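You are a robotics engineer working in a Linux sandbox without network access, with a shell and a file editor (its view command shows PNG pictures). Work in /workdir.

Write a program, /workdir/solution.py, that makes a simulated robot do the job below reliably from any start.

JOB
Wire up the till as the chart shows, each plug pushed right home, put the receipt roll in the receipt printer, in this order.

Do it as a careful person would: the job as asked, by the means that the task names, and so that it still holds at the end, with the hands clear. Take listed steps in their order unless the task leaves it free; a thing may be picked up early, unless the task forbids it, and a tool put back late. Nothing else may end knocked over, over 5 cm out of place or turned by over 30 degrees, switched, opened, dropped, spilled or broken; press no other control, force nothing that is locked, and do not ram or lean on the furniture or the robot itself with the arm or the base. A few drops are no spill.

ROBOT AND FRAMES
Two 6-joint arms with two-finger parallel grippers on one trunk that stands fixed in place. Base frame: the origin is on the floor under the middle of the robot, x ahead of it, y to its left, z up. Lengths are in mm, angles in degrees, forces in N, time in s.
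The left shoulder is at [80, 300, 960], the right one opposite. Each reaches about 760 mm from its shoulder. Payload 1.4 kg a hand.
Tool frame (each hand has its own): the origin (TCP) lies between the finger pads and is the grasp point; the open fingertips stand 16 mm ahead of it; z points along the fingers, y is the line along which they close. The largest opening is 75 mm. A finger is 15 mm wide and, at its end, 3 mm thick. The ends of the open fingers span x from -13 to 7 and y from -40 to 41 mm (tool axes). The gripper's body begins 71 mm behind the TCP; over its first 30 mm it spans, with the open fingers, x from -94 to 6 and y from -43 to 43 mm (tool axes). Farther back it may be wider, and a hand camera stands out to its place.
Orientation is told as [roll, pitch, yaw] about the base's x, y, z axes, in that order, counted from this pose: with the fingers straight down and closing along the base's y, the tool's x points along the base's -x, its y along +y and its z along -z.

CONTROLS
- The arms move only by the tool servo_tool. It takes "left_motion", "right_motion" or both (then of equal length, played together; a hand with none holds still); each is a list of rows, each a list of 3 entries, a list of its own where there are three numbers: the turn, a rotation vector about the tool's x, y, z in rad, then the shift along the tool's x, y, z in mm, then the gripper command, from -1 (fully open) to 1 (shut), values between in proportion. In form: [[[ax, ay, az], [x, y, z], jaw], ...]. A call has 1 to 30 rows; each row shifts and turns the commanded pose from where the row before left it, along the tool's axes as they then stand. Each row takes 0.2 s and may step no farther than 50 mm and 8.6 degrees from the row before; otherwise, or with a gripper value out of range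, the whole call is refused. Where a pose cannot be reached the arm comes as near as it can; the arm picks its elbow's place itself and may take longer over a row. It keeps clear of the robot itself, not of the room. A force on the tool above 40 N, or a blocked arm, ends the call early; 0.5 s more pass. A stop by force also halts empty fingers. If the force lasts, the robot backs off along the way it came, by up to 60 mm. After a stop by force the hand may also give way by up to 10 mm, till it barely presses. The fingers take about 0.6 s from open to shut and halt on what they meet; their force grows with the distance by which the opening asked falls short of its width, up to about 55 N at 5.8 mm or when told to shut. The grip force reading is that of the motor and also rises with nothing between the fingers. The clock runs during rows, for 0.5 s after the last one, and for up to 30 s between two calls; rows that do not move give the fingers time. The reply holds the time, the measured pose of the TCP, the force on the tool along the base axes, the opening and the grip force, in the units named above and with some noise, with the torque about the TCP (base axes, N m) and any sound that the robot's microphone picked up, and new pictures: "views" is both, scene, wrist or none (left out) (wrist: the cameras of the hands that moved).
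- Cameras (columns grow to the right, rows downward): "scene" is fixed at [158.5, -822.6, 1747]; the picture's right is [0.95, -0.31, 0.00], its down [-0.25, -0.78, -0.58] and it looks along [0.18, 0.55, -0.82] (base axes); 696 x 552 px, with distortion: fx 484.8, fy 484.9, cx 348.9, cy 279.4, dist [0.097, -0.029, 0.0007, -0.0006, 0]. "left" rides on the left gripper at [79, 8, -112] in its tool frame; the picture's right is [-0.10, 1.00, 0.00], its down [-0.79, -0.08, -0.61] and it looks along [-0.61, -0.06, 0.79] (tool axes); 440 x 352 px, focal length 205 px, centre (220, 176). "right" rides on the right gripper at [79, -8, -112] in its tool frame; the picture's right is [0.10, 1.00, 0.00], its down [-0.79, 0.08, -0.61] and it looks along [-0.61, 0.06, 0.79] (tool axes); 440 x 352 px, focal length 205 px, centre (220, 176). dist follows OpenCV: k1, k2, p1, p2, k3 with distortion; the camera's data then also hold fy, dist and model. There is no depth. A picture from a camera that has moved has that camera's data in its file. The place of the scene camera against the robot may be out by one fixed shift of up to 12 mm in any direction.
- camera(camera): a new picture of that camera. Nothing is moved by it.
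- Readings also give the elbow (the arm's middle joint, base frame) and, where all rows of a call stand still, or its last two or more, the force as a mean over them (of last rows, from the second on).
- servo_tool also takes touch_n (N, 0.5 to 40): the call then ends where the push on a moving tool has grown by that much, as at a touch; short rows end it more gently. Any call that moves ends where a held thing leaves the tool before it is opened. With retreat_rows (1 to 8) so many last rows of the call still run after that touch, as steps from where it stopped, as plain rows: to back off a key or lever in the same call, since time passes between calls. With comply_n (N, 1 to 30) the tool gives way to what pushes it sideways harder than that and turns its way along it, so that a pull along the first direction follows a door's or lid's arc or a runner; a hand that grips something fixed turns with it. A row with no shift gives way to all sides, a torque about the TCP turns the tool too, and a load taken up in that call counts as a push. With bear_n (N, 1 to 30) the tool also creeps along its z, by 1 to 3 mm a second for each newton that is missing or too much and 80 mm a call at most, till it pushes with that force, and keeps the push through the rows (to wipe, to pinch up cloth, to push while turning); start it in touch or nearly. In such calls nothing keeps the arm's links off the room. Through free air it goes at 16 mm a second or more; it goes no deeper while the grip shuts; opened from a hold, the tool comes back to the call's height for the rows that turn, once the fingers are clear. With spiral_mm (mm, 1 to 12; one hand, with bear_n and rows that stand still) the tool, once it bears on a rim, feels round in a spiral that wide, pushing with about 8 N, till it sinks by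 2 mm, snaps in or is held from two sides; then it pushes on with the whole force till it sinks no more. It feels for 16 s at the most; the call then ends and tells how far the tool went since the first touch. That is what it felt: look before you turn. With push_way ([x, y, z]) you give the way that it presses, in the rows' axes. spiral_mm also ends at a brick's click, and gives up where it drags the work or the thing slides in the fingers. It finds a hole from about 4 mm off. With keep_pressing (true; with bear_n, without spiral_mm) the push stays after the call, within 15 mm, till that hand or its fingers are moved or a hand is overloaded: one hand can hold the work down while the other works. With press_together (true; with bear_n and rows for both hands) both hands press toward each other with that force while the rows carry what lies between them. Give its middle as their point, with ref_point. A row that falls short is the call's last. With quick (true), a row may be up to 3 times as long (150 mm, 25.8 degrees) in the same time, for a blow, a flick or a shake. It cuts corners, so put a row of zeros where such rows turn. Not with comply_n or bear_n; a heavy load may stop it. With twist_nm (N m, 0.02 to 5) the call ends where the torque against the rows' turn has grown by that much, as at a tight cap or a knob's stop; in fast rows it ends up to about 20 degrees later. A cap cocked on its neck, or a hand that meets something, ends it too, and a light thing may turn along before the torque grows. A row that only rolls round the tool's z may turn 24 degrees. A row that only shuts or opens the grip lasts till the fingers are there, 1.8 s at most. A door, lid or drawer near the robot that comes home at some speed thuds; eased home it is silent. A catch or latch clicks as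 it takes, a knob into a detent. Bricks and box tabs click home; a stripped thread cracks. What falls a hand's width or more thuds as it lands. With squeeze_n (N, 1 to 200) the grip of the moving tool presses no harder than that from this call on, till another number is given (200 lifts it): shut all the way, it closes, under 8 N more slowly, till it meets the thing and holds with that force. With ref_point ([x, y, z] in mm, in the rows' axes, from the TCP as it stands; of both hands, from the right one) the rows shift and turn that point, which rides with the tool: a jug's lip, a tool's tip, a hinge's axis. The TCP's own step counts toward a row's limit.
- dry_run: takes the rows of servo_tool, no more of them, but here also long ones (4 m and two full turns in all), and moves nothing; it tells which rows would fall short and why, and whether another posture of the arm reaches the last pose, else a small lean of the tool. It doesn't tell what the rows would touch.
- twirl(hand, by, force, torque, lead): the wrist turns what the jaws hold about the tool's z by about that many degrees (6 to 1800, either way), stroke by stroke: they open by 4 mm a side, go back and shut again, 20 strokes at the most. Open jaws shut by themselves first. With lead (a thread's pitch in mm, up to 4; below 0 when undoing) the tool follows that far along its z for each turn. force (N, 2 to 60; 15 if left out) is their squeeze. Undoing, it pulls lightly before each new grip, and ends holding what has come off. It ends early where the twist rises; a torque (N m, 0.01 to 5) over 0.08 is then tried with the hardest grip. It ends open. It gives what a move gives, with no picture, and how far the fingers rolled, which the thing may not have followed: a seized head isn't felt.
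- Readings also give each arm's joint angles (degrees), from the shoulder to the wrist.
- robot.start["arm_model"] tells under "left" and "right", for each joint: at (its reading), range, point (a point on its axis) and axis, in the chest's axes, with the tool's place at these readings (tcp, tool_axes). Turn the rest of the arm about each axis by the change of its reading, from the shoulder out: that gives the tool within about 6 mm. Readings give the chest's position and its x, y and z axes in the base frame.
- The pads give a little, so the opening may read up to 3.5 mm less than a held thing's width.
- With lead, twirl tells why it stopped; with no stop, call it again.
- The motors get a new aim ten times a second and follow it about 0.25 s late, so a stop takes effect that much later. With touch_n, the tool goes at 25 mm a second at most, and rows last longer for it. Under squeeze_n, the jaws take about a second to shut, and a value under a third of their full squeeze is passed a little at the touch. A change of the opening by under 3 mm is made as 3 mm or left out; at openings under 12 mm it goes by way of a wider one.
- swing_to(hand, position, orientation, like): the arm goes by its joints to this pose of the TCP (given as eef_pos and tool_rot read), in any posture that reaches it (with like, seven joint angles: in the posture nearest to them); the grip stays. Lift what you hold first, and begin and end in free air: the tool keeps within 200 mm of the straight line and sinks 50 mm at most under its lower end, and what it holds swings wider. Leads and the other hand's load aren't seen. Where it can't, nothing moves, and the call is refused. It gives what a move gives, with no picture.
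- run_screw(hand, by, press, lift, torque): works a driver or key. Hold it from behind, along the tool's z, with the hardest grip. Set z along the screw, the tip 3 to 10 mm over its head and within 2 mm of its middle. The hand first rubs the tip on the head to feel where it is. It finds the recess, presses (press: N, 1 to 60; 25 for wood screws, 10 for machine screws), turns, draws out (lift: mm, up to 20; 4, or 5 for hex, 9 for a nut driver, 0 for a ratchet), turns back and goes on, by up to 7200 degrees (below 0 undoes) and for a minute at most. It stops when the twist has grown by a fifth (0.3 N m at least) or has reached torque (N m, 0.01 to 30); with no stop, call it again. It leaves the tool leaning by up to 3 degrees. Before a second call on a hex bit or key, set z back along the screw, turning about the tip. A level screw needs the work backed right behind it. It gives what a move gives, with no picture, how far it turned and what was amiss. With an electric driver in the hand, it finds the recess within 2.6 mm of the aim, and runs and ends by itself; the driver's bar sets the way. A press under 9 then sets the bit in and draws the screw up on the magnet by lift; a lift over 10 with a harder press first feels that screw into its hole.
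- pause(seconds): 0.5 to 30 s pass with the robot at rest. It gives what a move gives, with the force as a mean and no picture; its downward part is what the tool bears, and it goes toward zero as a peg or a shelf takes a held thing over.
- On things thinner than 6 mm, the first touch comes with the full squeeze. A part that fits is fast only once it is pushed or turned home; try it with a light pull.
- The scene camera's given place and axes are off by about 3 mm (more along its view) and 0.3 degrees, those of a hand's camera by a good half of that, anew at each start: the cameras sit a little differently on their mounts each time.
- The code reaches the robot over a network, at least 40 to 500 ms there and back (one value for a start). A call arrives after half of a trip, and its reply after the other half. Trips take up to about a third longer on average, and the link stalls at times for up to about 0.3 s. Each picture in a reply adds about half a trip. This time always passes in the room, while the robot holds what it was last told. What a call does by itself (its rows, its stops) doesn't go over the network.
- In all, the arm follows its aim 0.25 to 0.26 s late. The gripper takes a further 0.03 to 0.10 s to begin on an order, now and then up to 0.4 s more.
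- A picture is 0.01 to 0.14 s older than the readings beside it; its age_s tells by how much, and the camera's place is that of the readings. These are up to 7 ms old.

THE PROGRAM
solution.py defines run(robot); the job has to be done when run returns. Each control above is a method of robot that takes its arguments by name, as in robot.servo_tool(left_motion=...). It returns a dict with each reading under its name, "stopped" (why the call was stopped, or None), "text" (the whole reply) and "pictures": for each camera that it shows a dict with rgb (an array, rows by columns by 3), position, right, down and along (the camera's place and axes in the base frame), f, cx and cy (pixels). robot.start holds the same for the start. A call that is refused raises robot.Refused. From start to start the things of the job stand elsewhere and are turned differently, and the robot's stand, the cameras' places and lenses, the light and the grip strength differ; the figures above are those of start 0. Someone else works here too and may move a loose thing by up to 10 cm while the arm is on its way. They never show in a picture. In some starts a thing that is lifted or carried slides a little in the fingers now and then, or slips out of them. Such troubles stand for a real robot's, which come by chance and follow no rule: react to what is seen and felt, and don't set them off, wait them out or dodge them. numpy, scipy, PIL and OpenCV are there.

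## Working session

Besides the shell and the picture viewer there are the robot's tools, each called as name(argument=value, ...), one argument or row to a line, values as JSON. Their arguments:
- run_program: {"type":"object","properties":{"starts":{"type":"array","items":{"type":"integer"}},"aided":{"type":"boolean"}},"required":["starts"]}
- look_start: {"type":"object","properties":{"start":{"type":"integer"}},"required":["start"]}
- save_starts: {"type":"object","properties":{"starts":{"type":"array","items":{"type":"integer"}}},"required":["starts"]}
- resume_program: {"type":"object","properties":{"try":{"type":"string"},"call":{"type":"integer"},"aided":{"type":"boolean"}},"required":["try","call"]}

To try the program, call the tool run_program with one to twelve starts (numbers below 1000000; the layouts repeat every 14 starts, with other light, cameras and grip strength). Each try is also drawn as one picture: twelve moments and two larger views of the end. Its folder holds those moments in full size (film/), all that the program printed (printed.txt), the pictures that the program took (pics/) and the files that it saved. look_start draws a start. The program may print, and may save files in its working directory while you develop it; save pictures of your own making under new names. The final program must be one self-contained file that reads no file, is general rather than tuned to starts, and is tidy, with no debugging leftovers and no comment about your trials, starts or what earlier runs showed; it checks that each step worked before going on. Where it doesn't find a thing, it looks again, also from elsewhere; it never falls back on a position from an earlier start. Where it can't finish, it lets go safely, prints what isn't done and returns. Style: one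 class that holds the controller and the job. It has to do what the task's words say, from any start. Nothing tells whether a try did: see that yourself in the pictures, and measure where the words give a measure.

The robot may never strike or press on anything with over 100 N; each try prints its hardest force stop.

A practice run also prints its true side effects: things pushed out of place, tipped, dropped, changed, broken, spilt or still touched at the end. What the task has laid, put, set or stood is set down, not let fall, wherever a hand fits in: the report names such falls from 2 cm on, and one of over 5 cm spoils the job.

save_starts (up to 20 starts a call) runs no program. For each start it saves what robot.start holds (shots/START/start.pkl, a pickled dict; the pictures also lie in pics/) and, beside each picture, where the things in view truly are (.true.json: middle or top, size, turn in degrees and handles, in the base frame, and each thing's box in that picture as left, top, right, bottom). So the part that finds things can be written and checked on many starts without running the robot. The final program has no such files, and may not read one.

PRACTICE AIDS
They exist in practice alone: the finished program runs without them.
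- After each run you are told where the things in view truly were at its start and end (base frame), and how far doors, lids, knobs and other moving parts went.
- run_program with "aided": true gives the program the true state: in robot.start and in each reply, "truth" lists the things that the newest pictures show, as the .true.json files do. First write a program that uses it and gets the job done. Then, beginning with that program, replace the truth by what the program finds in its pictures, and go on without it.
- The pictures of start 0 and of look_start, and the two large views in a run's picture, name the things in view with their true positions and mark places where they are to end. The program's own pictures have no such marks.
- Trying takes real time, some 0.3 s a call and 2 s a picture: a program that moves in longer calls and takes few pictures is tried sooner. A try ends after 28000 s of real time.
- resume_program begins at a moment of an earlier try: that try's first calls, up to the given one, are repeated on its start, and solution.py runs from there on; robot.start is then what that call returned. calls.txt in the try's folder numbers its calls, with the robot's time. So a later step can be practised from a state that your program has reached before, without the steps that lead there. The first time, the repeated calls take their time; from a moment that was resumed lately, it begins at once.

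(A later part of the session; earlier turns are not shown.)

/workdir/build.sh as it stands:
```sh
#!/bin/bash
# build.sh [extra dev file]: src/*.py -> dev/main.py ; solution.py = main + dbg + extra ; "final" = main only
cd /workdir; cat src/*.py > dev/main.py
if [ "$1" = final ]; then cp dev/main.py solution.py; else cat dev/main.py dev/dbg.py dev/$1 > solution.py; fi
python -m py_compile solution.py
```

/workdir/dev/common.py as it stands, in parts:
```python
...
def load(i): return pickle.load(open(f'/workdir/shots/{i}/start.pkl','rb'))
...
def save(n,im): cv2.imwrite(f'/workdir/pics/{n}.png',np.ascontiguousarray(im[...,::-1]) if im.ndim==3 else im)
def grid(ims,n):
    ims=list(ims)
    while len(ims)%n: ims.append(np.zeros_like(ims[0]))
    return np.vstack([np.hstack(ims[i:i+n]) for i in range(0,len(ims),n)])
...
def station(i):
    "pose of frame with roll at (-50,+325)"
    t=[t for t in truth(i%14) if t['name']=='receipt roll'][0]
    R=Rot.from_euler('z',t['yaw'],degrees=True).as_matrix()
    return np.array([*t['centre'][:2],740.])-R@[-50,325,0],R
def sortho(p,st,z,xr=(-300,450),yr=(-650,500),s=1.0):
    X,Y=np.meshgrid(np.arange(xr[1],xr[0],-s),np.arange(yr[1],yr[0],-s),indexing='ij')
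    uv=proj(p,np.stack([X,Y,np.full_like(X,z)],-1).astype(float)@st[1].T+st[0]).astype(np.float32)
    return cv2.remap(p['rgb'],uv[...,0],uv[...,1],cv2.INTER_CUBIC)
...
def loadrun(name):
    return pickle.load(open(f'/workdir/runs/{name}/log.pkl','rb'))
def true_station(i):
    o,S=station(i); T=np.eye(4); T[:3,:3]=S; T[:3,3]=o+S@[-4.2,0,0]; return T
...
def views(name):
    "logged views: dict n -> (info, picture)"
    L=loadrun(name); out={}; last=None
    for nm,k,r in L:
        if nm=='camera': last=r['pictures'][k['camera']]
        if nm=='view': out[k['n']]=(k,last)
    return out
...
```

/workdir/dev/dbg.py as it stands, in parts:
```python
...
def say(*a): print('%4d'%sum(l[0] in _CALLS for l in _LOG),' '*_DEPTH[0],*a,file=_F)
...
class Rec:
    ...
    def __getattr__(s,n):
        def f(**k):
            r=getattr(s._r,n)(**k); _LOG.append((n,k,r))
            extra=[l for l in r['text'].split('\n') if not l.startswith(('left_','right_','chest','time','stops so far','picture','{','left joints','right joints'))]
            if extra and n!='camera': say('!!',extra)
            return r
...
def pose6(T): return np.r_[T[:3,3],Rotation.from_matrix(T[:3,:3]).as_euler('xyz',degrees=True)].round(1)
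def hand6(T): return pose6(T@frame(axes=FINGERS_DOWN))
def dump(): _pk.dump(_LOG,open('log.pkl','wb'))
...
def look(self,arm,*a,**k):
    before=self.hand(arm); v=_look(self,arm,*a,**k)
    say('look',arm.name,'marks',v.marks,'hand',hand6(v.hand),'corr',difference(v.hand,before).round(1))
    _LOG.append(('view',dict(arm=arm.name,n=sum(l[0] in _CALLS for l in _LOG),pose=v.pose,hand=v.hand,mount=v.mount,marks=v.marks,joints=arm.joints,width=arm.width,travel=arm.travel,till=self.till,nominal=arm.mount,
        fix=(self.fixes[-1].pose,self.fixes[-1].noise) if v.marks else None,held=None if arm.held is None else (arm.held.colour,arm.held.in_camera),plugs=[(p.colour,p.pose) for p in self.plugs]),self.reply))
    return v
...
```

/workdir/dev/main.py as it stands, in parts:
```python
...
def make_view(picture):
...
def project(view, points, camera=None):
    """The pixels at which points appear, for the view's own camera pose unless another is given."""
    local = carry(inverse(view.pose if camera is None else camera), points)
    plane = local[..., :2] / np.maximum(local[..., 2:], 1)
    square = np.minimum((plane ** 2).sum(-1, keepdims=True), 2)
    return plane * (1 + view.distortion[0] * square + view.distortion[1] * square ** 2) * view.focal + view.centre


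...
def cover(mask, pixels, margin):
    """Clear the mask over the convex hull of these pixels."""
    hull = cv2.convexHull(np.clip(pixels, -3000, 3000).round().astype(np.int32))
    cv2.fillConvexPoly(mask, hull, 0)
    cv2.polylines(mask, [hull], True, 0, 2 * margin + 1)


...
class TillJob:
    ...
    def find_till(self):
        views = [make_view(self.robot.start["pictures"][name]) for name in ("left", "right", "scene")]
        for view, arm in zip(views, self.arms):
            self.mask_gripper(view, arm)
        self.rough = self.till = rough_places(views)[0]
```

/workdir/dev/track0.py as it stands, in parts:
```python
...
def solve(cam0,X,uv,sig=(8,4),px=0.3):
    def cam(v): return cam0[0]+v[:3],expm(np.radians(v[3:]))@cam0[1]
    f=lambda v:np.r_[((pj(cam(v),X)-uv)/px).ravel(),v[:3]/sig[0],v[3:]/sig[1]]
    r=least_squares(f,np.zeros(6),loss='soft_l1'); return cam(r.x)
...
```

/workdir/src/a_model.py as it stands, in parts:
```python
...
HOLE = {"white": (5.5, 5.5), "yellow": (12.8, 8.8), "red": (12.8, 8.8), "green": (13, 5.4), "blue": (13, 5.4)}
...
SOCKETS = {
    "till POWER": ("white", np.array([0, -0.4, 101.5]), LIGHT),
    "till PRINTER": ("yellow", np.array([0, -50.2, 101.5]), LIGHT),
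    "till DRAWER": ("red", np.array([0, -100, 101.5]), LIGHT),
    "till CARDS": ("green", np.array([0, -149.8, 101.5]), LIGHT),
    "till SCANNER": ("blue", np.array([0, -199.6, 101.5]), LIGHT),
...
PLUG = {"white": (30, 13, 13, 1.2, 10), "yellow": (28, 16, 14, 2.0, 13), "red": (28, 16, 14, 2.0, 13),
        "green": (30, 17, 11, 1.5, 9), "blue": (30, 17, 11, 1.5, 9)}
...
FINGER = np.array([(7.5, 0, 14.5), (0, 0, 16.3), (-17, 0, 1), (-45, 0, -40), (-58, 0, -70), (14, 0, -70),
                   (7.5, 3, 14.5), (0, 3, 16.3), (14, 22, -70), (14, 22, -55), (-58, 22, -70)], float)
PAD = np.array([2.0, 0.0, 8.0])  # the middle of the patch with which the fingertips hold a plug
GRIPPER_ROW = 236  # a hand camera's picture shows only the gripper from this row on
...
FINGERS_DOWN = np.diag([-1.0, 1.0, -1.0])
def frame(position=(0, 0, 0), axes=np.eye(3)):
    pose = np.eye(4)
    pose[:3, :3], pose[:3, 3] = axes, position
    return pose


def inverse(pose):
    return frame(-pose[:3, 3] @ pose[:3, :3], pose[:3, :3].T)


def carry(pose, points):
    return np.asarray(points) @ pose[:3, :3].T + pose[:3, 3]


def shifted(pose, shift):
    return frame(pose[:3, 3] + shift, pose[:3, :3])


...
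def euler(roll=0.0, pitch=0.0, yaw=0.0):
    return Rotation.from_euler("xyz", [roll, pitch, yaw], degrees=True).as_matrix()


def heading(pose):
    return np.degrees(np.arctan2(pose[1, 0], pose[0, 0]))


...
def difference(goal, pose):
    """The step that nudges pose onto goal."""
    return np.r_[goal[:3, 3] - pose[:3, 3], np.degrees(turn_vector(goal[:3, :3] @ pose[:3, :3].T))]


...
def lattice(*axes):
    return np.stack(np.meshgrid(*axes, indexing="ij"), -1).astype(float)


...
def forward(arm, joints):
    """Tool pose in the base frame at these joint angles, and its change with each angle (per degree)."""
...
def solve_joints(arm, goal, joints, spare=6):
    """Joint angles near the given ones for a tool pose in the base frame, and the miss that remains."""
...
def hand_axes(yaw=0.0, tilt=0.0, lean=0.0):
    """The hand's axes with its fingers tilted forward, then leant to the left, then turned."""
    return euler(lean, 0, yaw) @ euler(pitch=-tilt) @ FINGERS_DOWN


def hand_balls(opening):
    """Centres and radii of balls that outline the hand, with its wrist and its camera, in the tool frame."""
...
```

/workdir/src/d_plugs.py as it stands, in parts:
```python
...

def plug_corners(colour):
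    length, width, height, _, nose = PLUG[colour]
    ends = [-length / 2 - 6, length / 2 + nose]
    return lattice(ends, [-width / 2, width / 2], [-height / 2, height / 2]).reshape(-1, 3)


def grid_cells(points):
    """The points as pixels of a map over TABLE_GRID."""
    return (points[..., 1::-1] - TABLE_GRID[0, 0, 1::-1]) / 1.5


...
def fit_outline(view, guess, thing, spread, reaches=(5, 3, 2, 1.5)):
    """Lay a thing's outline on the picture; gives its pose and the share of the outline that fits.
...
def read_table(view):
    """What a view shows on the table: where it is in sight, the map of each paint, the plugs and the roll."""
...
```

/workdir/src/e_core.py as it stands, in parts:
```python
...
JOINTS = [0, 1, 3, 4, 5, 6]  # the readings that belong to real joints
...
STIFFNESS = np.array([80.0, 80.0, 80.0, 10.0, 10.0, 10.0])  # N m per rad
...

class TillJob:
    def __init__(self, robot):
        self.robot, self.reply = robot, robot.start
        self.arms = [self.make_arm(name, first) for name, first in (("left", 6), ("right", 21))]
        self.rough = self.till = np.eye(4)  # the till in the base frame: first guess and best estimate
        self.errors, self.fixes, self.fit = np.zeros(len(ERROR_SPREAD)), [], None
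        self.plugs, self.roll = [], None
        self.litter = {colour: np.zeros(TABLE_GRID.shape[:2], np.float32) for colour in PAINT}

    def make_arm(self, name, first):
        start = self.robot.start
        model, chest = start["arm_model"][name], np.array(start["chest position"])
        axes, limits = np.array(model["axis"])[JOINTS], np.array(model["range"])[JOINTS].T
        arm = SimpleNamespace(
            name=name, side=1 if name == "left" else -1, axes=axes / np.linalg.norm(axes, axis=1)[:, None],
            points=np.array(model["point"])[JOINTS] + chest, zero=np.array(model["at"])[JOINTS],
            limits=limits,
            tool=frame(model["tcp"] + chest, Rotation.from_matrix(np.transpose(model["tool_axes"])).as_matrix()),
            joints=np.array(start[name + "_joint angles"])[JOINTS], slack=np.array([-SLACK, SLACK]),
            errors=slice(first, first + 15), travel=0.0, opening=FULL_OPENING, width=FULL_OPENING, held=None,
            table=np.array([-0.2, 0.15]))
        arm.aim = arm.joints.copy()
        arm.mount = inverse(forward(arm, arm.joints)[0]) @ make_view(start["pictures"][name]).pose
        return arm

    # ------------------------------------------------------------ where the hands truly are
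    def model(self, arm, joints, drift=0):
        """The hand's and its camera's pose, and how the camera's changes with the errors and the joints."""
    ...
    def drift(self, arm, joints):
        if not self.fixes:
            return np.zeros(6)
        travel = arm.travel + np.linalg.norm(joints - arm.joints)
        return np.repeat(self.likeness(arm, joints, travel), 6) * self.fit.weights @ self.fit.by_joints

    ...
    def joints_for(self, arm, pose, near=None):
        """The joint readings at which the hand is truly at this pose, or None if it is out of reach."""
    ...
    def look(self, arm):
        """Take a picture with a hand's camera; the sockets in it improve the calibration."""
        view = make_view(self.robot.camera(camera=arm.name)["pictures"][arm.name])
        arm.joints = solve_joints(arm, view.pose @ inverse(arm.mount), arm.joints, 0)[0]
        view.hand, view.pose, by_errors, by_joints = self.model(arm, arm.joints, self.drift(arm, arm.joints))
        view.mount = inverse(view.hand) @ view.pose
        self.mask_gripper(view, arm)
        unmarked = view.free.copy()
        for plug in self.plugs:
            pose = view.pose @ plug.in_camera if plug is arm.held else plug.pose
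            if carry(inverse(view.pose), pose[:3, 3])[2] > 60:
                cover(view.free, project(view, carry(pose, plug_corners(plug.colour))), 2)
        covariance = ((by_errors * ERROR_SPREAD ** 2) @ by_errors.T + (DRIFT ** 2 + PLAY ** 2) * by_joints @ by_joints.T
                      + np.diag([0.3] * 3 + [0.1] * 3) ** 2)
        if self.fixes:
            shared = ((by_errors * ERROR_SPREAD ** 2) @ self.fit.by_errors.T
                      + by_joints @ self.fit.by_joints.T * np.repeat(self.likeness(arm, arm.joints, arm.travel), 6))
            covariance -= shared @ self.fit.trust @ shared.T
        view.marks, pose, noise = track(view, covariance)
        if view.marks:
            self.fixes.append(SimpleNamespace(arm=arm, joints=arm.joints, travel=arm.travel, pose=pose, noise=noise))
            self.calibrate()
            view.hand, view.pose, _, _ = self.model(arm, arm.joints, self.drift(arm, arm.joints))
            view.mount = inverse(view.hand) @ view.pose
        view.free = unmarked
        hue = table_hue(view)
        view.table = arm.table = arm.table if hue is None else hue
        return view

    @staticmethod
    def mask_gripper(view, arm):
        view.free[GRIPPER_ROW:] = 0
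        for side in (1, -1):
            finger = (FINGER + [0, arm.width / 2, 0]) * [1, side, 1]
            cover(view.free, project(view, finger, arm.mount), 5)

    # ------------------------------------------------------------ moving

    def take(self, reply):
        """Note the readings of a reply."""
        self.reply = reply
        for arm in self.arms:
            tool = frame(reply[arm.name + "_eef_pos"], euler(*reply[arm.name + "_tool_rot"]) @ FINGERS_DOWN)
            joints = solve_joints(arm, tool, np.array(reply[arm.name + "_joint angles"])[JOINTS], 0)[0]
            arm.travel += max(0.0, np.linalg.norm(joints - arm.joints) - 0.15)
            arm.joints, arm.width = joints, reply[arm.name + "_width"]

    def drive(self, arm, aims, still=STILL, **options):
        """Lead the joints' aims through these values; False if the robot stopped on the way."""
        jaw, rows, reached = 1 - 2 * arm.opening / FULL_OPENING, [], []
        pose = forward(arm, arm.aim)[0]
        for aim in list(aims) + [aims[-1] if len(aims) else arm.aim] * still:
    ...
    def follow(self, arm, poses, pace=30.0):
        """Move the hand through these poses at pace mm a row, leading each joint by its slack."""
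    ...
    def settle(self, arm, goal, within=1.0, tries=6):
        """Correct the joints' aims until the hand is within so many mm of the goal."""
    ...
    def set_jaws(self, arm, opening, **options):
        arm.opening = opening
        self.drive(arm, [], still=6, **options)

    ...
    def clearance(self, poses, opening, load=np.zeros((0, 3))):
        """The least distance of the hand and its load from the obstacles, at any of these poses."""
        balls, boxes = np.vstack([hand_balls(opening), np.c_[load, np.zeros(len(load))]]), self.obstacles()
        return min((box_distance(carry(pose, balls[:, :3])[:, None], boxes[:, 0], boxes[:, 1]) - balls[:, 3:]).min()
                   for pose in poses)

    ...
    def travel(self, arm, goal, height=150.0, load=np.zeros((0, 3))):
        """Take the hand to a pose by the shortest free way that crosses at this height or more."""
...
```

View /workdir/pics/a.png

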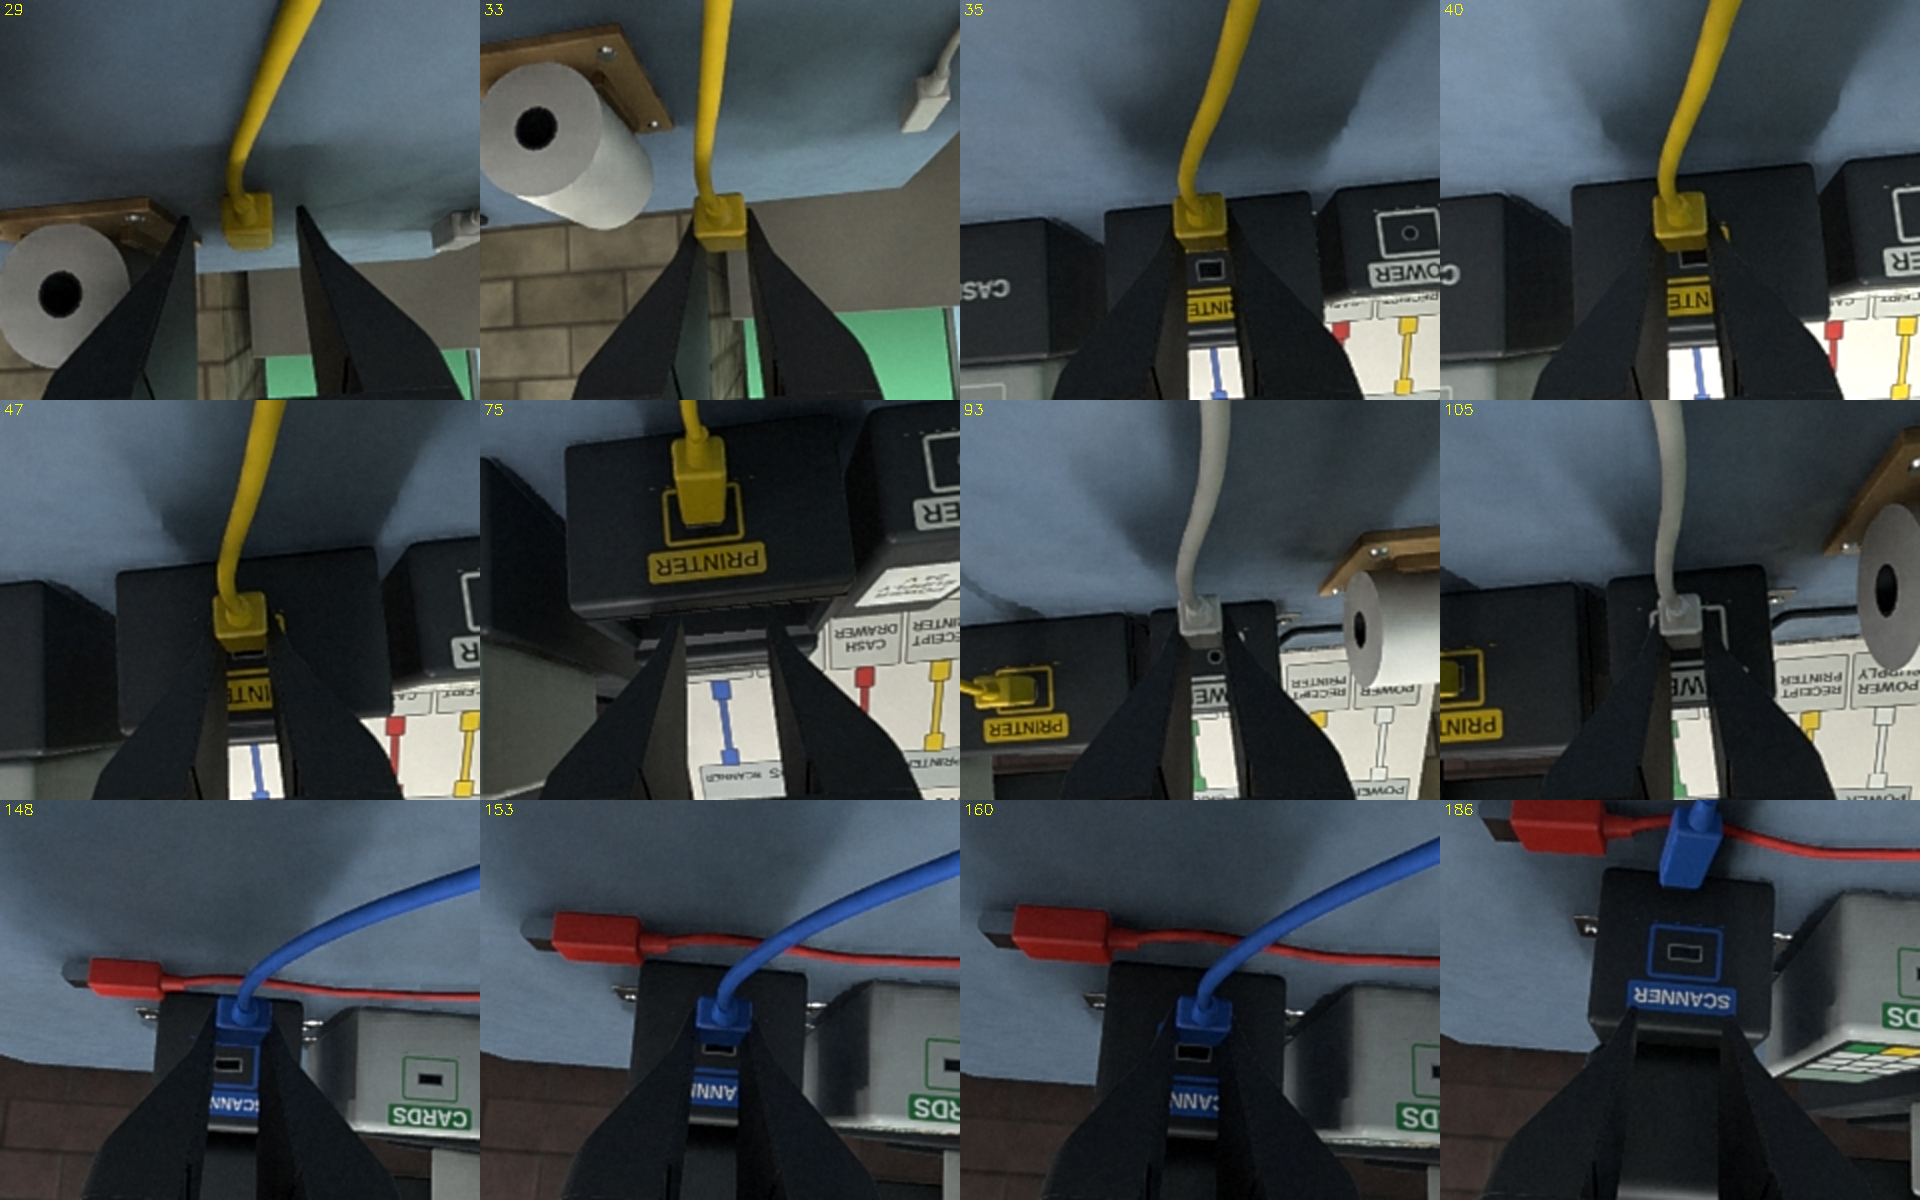

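```bash
cd /workdir/dev && cat t3.py t1.py && OMP_NUM_THREADS=1 python -c "
from common import *
for i in range(14):
    s=load(i); T=np.linalg.inv(true_station(i))
    print(i,true_station(i)[:2,3],[ (np.array(s[a+'_eef_pos']).round(), (T[:3,:3]@s[a+'_eef_pos']+T[:3,3]).round()) for a in ('left','right')])
s=load(0); print(s['arm_model']['left']['range'], s['arm_model']['left']['point'],s['arm_model']['left']['tcp'], s.keys())
"
```

```text
from t1 import *
def tplugs(i,things=None):
    T=inverse(true_station(i)); out=[]
    for t in things or truth(i%14):
        if t['name'].endswith('plug'):
            c=t['name'].split()[0]; p=T@frame(t['centre'],euler(yaw=t['yaw']+90))@frame((-(PLUG[c][4]-12)/2,0,0)); out.append((c,p))
    return out
if __name__=='__main__':
  ims=[]; RR=[]; st=[]; tt=0
  for i in range(34):
    s=load(i); T=true_station(i); tp=tplugs(i)
    for h in('left','right'):
        v=hview(s,h); v.pose=inverse(T)@v.pose; track(v,np.diag([8]*3+[3]*3)**2); t=time.time()
        v.table=table_hue(v)
        if v.table is None: continue
        X=read_table(v); shown=X.shown; F=X.plugs; RR.append((round(X.roll[0],2),*X.roll[1][:3,3].round(),round((heading(X.roll[1])+90)%180-90),round(X.roll[1][2,1]),i)) if X.roll else print(i,h,'no roll') if h=='left' else 0; tt+=time.time()-t; im=v.image.astype(np.uint8).copy(); bad=[]; hit=set()
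        for sh,c,p in F:
            d,k=min((np.linalg.norm((p-q)[:2,3]),k) for k,(cc,q) in enumerate(tp) if cc==c); e=difference(p,tp[k][1])
            if d>35 or abs(e[5])>12: bad.append(('false',c,round(sh,2),p[:2,3].round(),e[[0,1,5]].round()))
            else: st.append(sh)
            hit.add(k); u=project(v,carry(p,np.array([[0,0,0],[30,0,0.]]))).astype(int); cv2.arrowedLine(im,tuple(u[0]),tuple(u[1]),(255,0,255),1)
        for k,(c,q) in enumerate(tp):
            if k not in hit and sample(shown.astype(np.float32),grid_cells(carry(q,lattice([-35,0,35],[-22,0,22],[0])[:,:,0]))).min()>.9: bad.append(('miss',c,q[:2,3].round()))
        if bad: print(i,h,*bad); ims.append(im[:236])
  print(len(st),np.percentile(st,[5,25,50]),tt/68); save('z',grid(ims[:12],3))
  print(np.array(RR))
from common import *; from main import *; import time
def hview(r,h):
    v=make_view(r['pictures'][h]); tool=frame(r[h+'_eef_pos'],euler(*r[h+'_tool_rot'])@FINGERS_DOWN)
    v.free[GRIPPER_ROW:]=0
    for s in(1,-1): cover(v.free,project(v,carry(tool,(FINGER+[0,r[h+'_width']/2,0])*[1,s,1])),5)
    return v
if __name__=='__main__':
  for i in range(34):
    s=load(i); t=time.time(); V=[make_view(s['pictures']['scene']),hview(s,'left'),hview(s,'right')]
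    P=rough_places(V); T=true_station(i); t=time.time()-t; out=[]
    for v in V[1:]:
        v.pose=p0=inverse(P[0])@v.pose; n,m,C=track(v,np.diag([20]*3+[4]*3)**2); out+=[n,difference(v.pose,p0).round(0)] if n else [0]
    print(i,difference(P[0],T)[[0,1,5]].round(),round(t,1),*out)
0 [ 545.8 -100. ] [(array([398., 301., 889.]), array([-148.,  401.,  149.])), (array([ 250., -600.,  880.]), array([-296., -500.,  140.]))]
1 [ 495.8 -100. ] [(array([397., 305., 891.]), array([-99., 405., 151.])), (array([ 239., -606.,  884.]), array([-257., -506.,  144.]))]
2 [495.8   0. ] [(array([396., 301., 882.]), array([-99., 301., 142.])), (array([ 396., -305.,  883.]), array([ -99., -305.,  143.]))]
3 [495.8   0. ] [(array([398., 303., 883.]), array([-97., 303., 143.])), (array([ 397., -306.,  883.]), array([ -99., -306.,  143.]))]
4 [545.8 -50. ] [(array([398., 297., 882.]), array([-148.,  347.,  142.])), (array([ 398., -300.,  883.]), array([-148., -250.,  143.]))]
5 [ 495.8 -100. ] [(array([397., 301., 883.]), array([-98., 401., 143.])), (array([ 241., -606.,  883.]), array([-255., -506.,  143.]))]
6 [495.8 -50. ] [(array([397., 300., 883.]), array([-98., 350., 143.])), (array([ 396., -306.,  882.]), array([-100., -256.,  142.]))]
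7 [ 495.8 -100. ] [(array([397., 300., 883.]), array([-99., 400., 143.])), (array([ 240., -607.,  883.]), array([-256., -507.,  143.]))]
8 [495.8   0. ] [(array([398., 298., 883.]), array([-98., 298., 143.])), (array([ 397., -305.,  883.]), array([ -99., -305.,  143.]))]
9 [421.2  421.58] [(array([397., 301., 883.]), array([-103.,  -68.,  143.])), (array([ 397., -300.,  882.]), array([-528., -493.,  142.]))]
10 [545.8 -50. ] [(array([398., 298., 882.]), array([-148.,  348.,  142.])), (array([ 396., -305.,  883.]), array([-149., -255.,  143.]))]
11 [495.8  50. ] [(array([398., 301., 882.]), array([-98., 251., 142.])), (array([ 397., -300.,  882.]), array([ -99., -350.,  142.]))]
12 [495.8  50. ] [(array([396., 300., 884.]), array([-100.,  250.,  144.])), (array([ 397., -304.,  882.]), array([ -98., -354.,  142.]))]
13 [495.8 -50. ] [(array([398., 303., 884.]), array([-98., 353., 144.])), (array([ 397., -299.,  883.]), array([ -99., -249.,  143.]))]
[[-148.0, 173.0], [-88.0, 118.0], [0.0, 0.0], [2.0, 175.0], [-88.0, 88.0], [2.0, 178.0], [-118.0, 118.0]] [[60.0, 300.0, -40.9], [80.0, 300.1, 0.0], [80.0, 300.1, 0.0], [197.5, 301.0, 236.4], [440.6, 302.7, 169.1], [480.5, 303.0, 95.3], [441.2, 302.2, 59.8]] [397.8, 300.6, -71.4] dict_keys(['stopped', 'text', 'time', 'left_eef_pos', 'left_tool_rot', 'left_force', 'left_moment', 'left_width', 'left_finger_force', 'left_joint angles', 'left_elbow', 'right_eef_pos', 'right_tool_rot', 'right_force', 'right_moment', 'right_width', 'right_finger_force', 'right_joint angles', 'right_elbow', 'chest position', 'chest axes', 'pictures', 'arm_model'])
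```

```bash
cd /workdir/dev && OMP_NUM_THREADS=1 python -c "
from common import *
ims=[]
for i in range(14):
    s=load(i); im=sortho(s['pictures']['scene'],station(i),3,xr=(-290,60),yr=(-680,520),s=1.4)
    im=np.clip(im*1.2,0,255).astype(np.uint8); cv2.putText(im,str(i),(3,16),0,.6,(255,255,0),2); ims.append(im)
save('a',grid(ims,2))
"
```

```text
(no output)
```

View /workdir/pics/a.png

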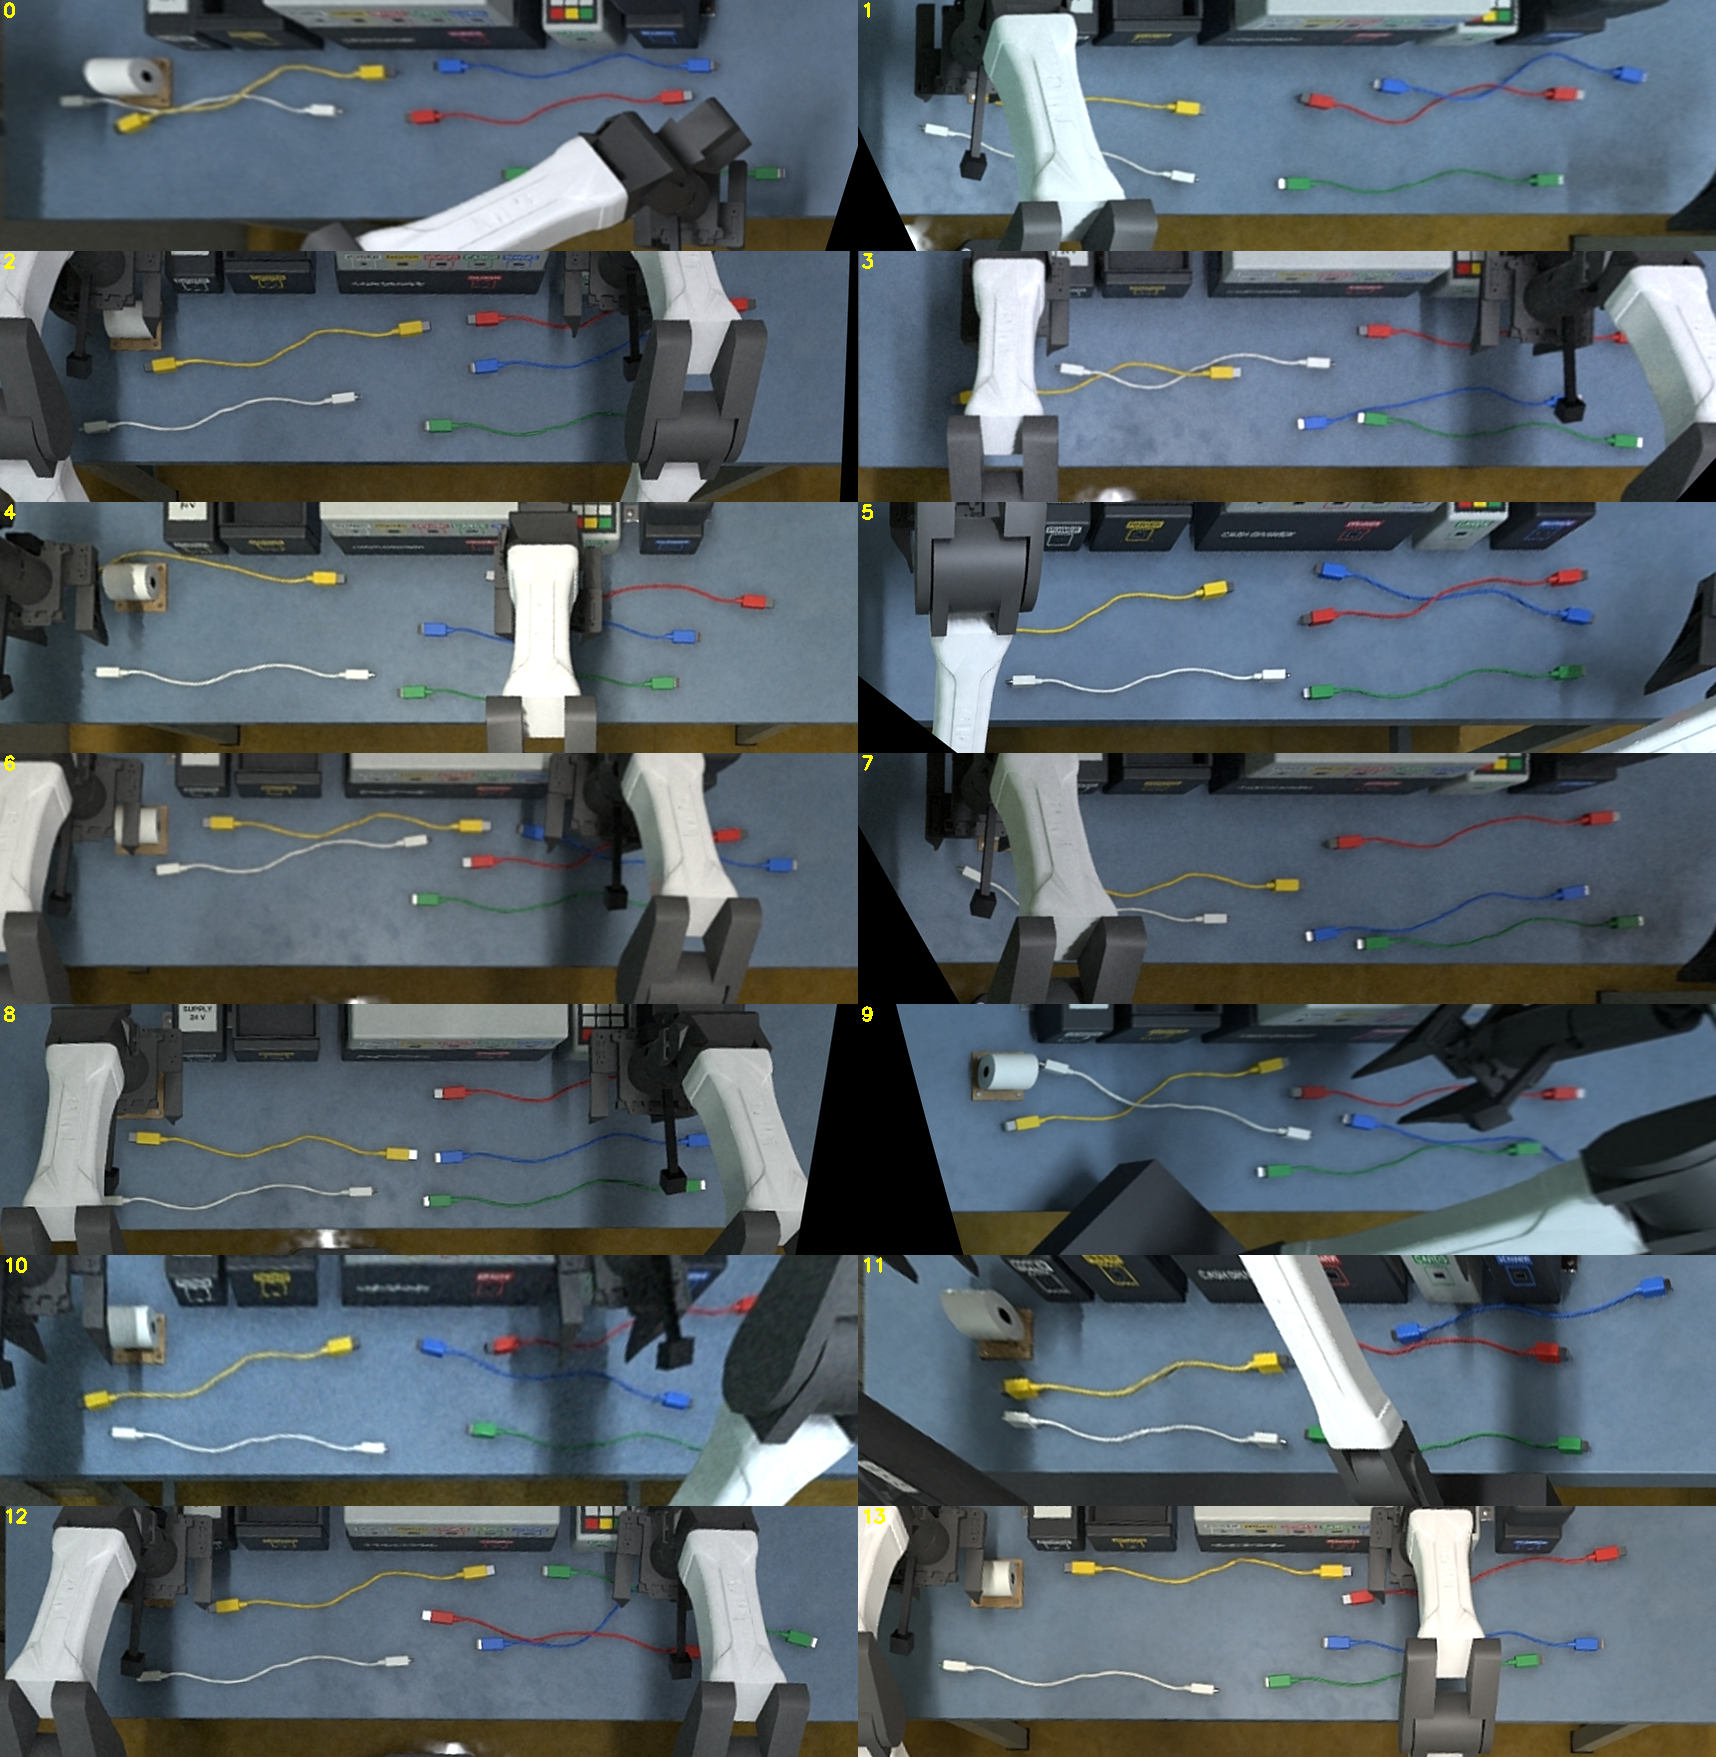

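```bash
cd /workdir && python - <<'E'
import re
p='src/a_model.py'; s=open(p).read()
s=s.replace('101.5]','103]').replace('28.4]','30]').replace('38.4]','40]')
open(p,'w').write(s)
p='src/e_core.py'; s=open(p).read()
s=s.replace('''        arm.mount = inverse(forward(arm, arm.joints)[0]) @ make_view(start["pictures"][name]).pose
        return arm
''','''        arm.mount = inverse(tool_reading(start, name)) @ make_view(start["pictures"][name]).pose
        return arm
''')
s=s.replace('''class TillJob:
''','''def tool_reading(reply, name):
    return frame(reply[name + "_eef_pos"], euler(*reply[name + "_tool_rot"]) @ FINGERS_DOWN)


class TillJob:
''')
s=s.replace('''        self.rough = self.till = np.eye(4)''','''        self.take(robot.start)
        for arm in self.arms:
            arm.aim = arm.joints
        self.rough = self.till = np.eye(4)''')
s=s.replace('''        arm.aim = arm.joints.copy()
        arm.mount''','''        arm.mount''')
s=s.replace('''            tool = frame(reply[arm.name + "_eef_pos"], euler(*reply[arm.name + "_tool_rot"]) @ FINGERS_DOWN)
            joints = solve_joints(arm, tool, np.array(reply[arm.name + "_joint angles"])[JOINTS], 0)[0]
''','''            rounded = np.array(reply[arm.name + "_joint angles"])[JOINTS]
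            joints = solve_joints(arm, tool_reading(reply, arm.name), rounded, 0)[0]
''')
s=s.replace('''        view = make_view(self.robot.camera(camera=arm.name)["pictures"][arm.name])
        arm.joints = solve_joints(arm, view.pose @ inverse(arm.mount), arm.joints, 0)[0]
''','''        self.drive(arm, [], still=1, views="wrist")
        view = make_view(self.reply["pictures"][arm.name])
''')
open(p,'w').write(s)
E
cd dev; OMP_NUM_THREADS=1 python -c "
from common import *
s=load(8)
for a in ('left','right'): print(s[a+'_eef_pos'],s[a+'_tool_rot'],s['pictures'][a]['position'],s['pictures'][a]['along'])
L=loadrun('009_start8'); print(L[20][2]['text'][:1500]); print([k for k in L[20][2].keys()])
"; head -12 ../runs/009_start8/calls.txt | cut -c1-250
```

```text
[397.5, 298.0, 883.0] [-0.7, -0.3, -0.7] [317.4 308.7 995.1] [ 0.61 -0.08 -0.79]
[397.0, -305.4, 882.6] [-0.7, -0.2, 0.2] [ 318.3 -311.3  995.2] [ 0.61  0.05 -0.79]
time: 27.0
left_eef_pos: [393.1, -22.9, 858.2]
left_tool_rot: [0.3, -42.6, -23.3]
left_force: [0.5, -0.3, 3.2]
left_mean force: [-0.13, -0.37, 2.72]
left_moment: [0.08, 0.07, 0.07]
left_width: 0.0
left_finger_force: 36.4
left_joint angles: [48.4, 24.4, 0.0, 111.3, 4.7, 106.9, 19.0]
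left_elbow: [145.9, 203.9, 1199.9]
right_eef_pos: [351.8, -405.1, 887.9]
right_tool_rot: [0.4, -0.5, -0.4]
right_force: [-5.3, 2.3, -0.6]
right_mean force: [-5.52, 2.04, -0.6]
right_moment: [0.04, -0.07, -0.07]
right_width: 0.0
right_finger_force: 37.1
right_joint angles: [-17.7, 20.2, 0.0, 101.8, 57.6, 89.4, -17.3]
right_elbow: [165.9, -334.0, 1207.8]
left joints allow a turn about the tool's z of: [140.0, -100.0]
chest position: [-0.0, -0.1, 960.0]
chest axes: [[1.0, 0.0, 0.0], [0.0, 1.0, 0.0], [0.0, 0.0, 1.0]]
['stopped', 'text', 'time', 'left_eef_pos', 'left_tool_rot', 'left_force', 'left_mean force', 'left_moment', 'left_width', 'left_finger_force', 'left_joint angles', 'left_elbow', 'right_eef_pos', 'right_tool_rot', 'right_force', 'right_mean force', 'right_moment', 'right_width', 'right_finger_force', 'right_joint angles', 'right_elbow', "left joints allow a turn about the tool's z of", 'chest position', 'chest axes', 'truth', 'pictures']
1 5.2 s servo_tool
2 8.0 s servo_tool
3 8.1 s camera
4 10.7 s servo_tool
5 10.8 s camera
6 14.1 s servo_tool
7 14.2 s camera
8 17.9 s servo_tool
9 18.0 s camera
10 20.6 s servo_tool
11 24.3 s servo_tool
12 24.4 s camera
```

```bash
cd /workdir && python - <<'E'
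p='src/e_core.py'; s=open(p).read()
a=s.index('        view.mount = inverse(view.hand) @ view.pose\n        self.mask_gripper(view, arm)')
b=s.index('        covariance = ((by_errors')
s=s[:a]+'''        view.table = arm.table
        if arm.held in self.plugs:
            self.sight_held(view, arm.held)
        self.mask_gripper(view, arm)
        unmarked = view.free.copy()
        for plug in self.plugs:
            pose = view.pose @ plug.in_camera if plug is arm.held else plug.pose
            if carry(inverse(view.pose), pose[:3, 3])[2] > 60:
                for part in plug_parts(plug.colour):
                    cover(view.free, project(view, carry(pose, part)), 1 if plug is arm.held else 2)
'''+s[b:]
s=s.replace('''            view.hand, view.pose, _, _ = self.model(arm, arm.joints, self.drift(arm, arm.joints))
            view.mount = inverse(view.hand) @ view.pose
        view.free = unmarked
''','''            view.hand, view.pose, _, _ = self.model(arm, arm.joints, self.drift(arm, arm.joints))
        view.free, view.mount = unmarked, inverse(view.hand) @ view.pose
''')
a=s.index('    @staticmethod\n    def mask_gripper'); b=s.index('    # ------------------------------------------------------------ moving')
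s=s[:a]+'''    @staticmethod
    def sight_held(view, plug):
        """Measure how a plug sits in the fingers."""
        view.free[GRIPPER_ROW:] = 0
        pose, plug.share = fit_outline(view, view.pose @ plug.gripped, plug.colour, (1, 3, 2, 0.7, 1.5, 0.7), (6, 3, 2, 1.5))
        plug.in_camera = inverse(view.pose) @ pose

    def mask_gripper(self, view, arm):
        view.free[GRIPPER_ROW:] = 0
        middle, margin = ((arm.mount @ arm.held.in_camera)[1, 3], 2) if arm.held in self.plugs else (0, 5)
        for side in (1, -1):
            finger = (FINGER + [0, arm.width / 2, 0]) * [1, side, 1] + [0, middle, 0]
            cover(view.free, project(view, finger, arm.mount), margin)

'''+s[b:]
s=s.replace("arm.held in self.plugs","isinstance(arm.held, Plug)")
s=s.replace('''def tool_reading(''','''class Plug(SimpleNamespace):
    pass


def tool_reading(''')
open(p,'w').write(s)
p='src/d_plugs.py'; s=open(p).read()
a=s.index('def plug_corners'); b=s.index('def grid_cells')
s=s[:a]+'''def plug_parts(colour):
    """The corners of a plug's body and those of its nose."""
    length, width, height, _, nose = PLUG[colour]
    corners = lattice(*[[-0.5, 0.5]] * 3).reshape(-1, 3)
    return corners * [length, width, height], corners * [nose, *HOLE[colour]] + [(length + nose) / 2, 0, 0]


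'''+s[b:]
open(p,'w').write(s)
p='dev/dbg.py'; s=open(p).read()
s=s.replace("'left joints','right joints'","'left joints','right joints'")
s=s.replace("    say('look',arm.name,'marks',v.marks,'hand',hand6(v.hand),'corr',difference(v.hand,before).round(1))",
"    h=arm.held if getattr(arm.held,'colour',None) in PLUG else None\n    say('look',arm.name,'marks',v.marks,'hand',hand6(v.hand),'corr',difference(v.hand,before).round(1),*(('held %.2f'%h.share,pose6(frame(axes=hand_axes(0,47))@v.mount@h.in_camera)) if h else ()))")
s=s.replace("held=None if arm.held is None else (arm.held.colour,arm.held.in_camera)","table=v.table,held=h and (h.colour,h.in_camera,h.gripped)")
open(p,'w').write(s)
p='dev/common.py'; s=open(p).read()
s=s.replace("""        if nm=='camera': last=r['pictures'][k['camera']]
        if nm=='view': out[k['n']]=(k,last)""","""        if nm=='camera': last=r['pictures'][k['camera']]
        if nm=='view': out[k['n']]=(k,r['pictures'].get(k['arm'],last))""")
open(p,'w').write(s)
E
cat > dev/exp.py <<'E'
def tool(x,y,z,yaw=0,tilt=0,roll=0): return frame((x,y,z),hand_axes(yaw,tilt,roll))
def grasp_pose(plug,tilt,opening,lean=0,skew=0):
    axes=euler(yaw=heading(plug))@hand_axes(skew,tilt,lean); pose=frame(plug[:3,3]-axes@PAD,axes)
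    low=carry(pose,hand_balls(opening)[:70,:3])[:,2].min(); return shifted(pose,[0,0,-low])
def st(j,a): r=j.reply; return hand6(j.hand(a)),'F',r[a.name+'_force'],'w',a.width
def one(j,a,colour,pick,socket,offs=((0,0),)):
    v=j.look(a); X=read_table(v); say([(round(s,2),c,pose6(p)) for s,c,p in X.plugs if c==colour])
    P=pick([p for s,c,p in X.plugs if c==colour and s>.65]); W=PLUG[colour][1]
    j.set_jaws(a,W+22); g=grasp_pose(P,47,W+22); say('clear',j.clearance([g],W+22))
    say(j.travel(a,shifted(g,[0,0,45]),120))
    for dz in (12,0):
        v=j.look(a); P,sh=fit_outline(v,P,colour,(4,4,2,1,1,4)); say('plug',round(sh,2),pose6(P))
        g=shifted(grasp_pose(P,47,W+22),[0,0,dz+P[2,3]-PLUG[colour][2]/2]); j.follow(a,[g],12); j.settle(a,g,1.2,3 if dz>0 else 1); say(difference(g,j.hand(a)),*st(j,a))
    before=j.hand(a); j.set_jaws(a,0); say(*st(j,a))
    hand,cam=j.model(a,a.joints,j.drift(a,a.joints))[:2]; G=inverse(hand)@P; G[1,3]=0
    x=inverse(hand)[:3,:3]@euler(yaw=heading(P))[:,0]*[1,0,1]; x/=np.linalg.norm(x); G[:3,:3]=np.c_[x,[0,1,0],np.cross(x,[0,1,0])]
    plug=Plug(colour=colour,pose=P,gripped=inverse(cam)@hand@G,socket=None); j.plugs.append(plug); a.held=plug
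    say('prior',pose6(frame(axes=hand_axes(0,47))@G))
    def inhand(): return j.look(a).mount@plug.in_camera
    G=inhand(); j.follow(a,[shifted(j.hand(a),[0,0,60])]); G=inhand()
    L,_,_,_,N=PLUG[colour]; S=SOCKETS[socket][1]
    at=lambda d,y=0,z=0:frame(S+[d-L/2-N,y,z])@inverse(G)
    nose=lambda:pose6(frame(-S)@j.hand(a)@G@frame((L/2+N,0,0)))
    say(j.travel(a,at(-40,0,-4),140)); G=inhand()
    def step(d,F,oy=0,oz=0):
        q=j.joints_for(a,at(d,oy,oz),a.joints); J=forward(a,a.joints)[1]; way=j.till[:3,0]
        adv=np.linalg.solve(J,np.r_[way,0,0,0]); dq=np.degrees(np.degrees(J[:3]).T@way/1000/STIFFNESS)
        return q+np.where(adv>.02,a.slack[1],np.where(adv<-.02,a.slack[0],lead0))*.85,dq
    for k,(oy,oz) in enumerate(offs):
        if k%3==0: j.follow(a,[at(-8,0,-7)],8); j.settle(a,at(-8,0,-7),1.2,3); G=inhand(); say('nose',nose())
        j.follow(a,[at(-3,oy,oz)],6); j.settle(a,at(-2,oy,oz),.6,4); G=inhand(); ok=j.settle(a,at(-1.5,oy,oz),.4,10); say('OFF',oy,oz,ok,'nose',nose())
        lead0=a.aim-a.joints
        for F in (0.5,1.5,3,4.5):
            b,dq=step(max(nose()[0],-1)+2,F,oy,oz); j.drive(a,[b+dq*F]); say('push',F,'nose',nose(),*st(j,a)[1:],a.aim-a.joints)
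        if k<len(offs)-1:
            j.drive(a,[b]); j.follow(a,[at(-7,oy,oz)],4); say('back',nose())
    G=inhand()
    for F in (6,8,10,12,14,16,18):
        b,dq=step(nose()[0]-.15*F+2,F); ok=j.drive(a,[b+dq*F]); say('push',F,'nose',nose(),*st(j,a)[1:],a.aim-a.joints)
        if not ok or 'heard' in j.reply['text']: break
    else:
      for F in (22,26,30):
        j.drive(a,[b+dq*5]); b,dq=step(nose()[0]+1,F); ok=j.drive(a,[b+dq*f for f in (10,15,F-3,F,F,F,F-5,10,5)]); say('pulse',F,'nose',nose(),*st(j,a)[1:],a.aim-a.joints)
        if not ok or 'heard' in j.reply['text']: break
    j.drive(a,[a.joints]); j.drive(a,[a.joints]); G=inhand(); say('nose',nose())
    j.set_jaws(a,W+14); a.held=None; plug.pose=frame(S-[L/2,0,0]); 
    j.follow(a,[shifted(j.hand(a),[-10,0,50])],12); plug.socket=socket; j.look(a)
def run(robot):
    j=TillJob(Rec(robot))
    try:
        j.find_till(); L,R=j.arms
        for a,y in ((R,-130),(L,20)):
            j.set_jaws(a,2); j.travel(a,tool(-130,y,170,0,30)); j.look(a)
            for p in (tool(-100,y-40,110,-25,40),tool(-100,y+40,110,25,40),tool(-140,y+a.side*270,150,0,0)):
                j.follow(a,[p]); j.look(a)
        one(j,L,'yellow',lambda l:max(l,key=lambda p:p[1,3]),'receipt printer',[(0,0),(.8,0),(-.8,0),(0,.8),(0,-.8),(1.6,0),(0,-1.6),(0,1.6),(0,0)])
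        j.travel(L,tool(-140,300,150))
        one(j,L,'white',lambda l:max(l,key=lambda p:p[1,3]),'power supply',[(0,0),(.8,0),(0,-.8),(-1.6,0),(0,0)])
        j.travel(L,tool(-140,400,170))
        one(j,R,'blue',lambda l:min(l,key=lambda p:p[1,3]),'scanner',[(0,0),(.8,0),(-.8,0),(0,.8),(0,-.8),(1.6,0),(0,-1.6),(0,1.6),(0,0)])
    finally: dump()
E
./build.sh exp.py
```

```text
(no output)
```

run_program(
  starts=[8],
  aided=true,
)

```text
start 8: the program ran to its end; ended at 858 s after 578 calls; force stops 0; side effects: none; picture: runs/010_start8/film.png
truly, at the start (base frame, mm): white lead middle [306.0, 188.0, 743.0]; white plug middle [312.0, 15.0, 746.0], turned -178.0 degrees; white plug middle [301.0, 362.0, 746.0], turned 2.0 degrees; yellow lead middle [376.0, 136.0, 743.0]; yellow plug middle [365.0, -39.0, 747.0], turned 176.0 degrees; yellow plug middle [388.0, 311.0, 747.0], turned -4.0 degrees; red lead middle [458.0, -291.0, 743.0]; red plug middle [450.0, -116.0, 747.0], turned 3.0 degrees; red plug middle [467.0, -466.0, 747.0], turned -177.0 degrees; green lead middle [309.0, -271.0, 743.0]; green plug middle [299.0, -97.0, 745.0], turned 3.0 degrees; green plug middle [319.0, -444.0, 745.0], turned -177.0 degrees; blue lead middle [372.0, -287.0, 743.0]; blue plug middle [360.0, -114.0, 745.0], turned 4.0 degrees; blue plug middle [383.0, -460.0, 745.0], turned -176.0 degrees; receipt roll middle [450.0, 325.0, 769.0], turned 0.0 degrees
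truly, at the end (base frame, mm): white lead middle [341.0, 169.0, 747.0]; white plug middle [304.0, 16.0, 746.0], turned -164.0 degrees; white plug middle [473.0, 235.0, 768.0], turned -90.0 degrees; yellow lead middle [355.0, 79.0, 753.0]; yellow plug middle [364.0, -64.0, 747.0], turned -140.0 degrees; yellow plug middle [481.0, 130.0, 780.0], turned -90.0 degrees; red lead middle [458.0, -291.0, 743.0]; red plug middle [450.0, -116.0, 747.0], turned 3.0 degrees; red plug middle [467.0, -466.0, 747.0], turned -177.0 degrees; green lead middle [307.0, -271.0, 743.0]; green plug middle [299.0, -97.0, 745.0], turned 3.0 degrees; green plug middle [319.0, -444.0, 745.0], turned -177.0 degrees; blue lead middle [366.0, -313.0, 753.0]; blue plug middle [356.0, -154.0, 745.0], turned -16.0 degrees; blue plug middle [478.0, -415.0, 780.0], turned -90.0 degrees; receipt roll middle [450.0, 325.0, 769.0], turned 0.0 degrees
```

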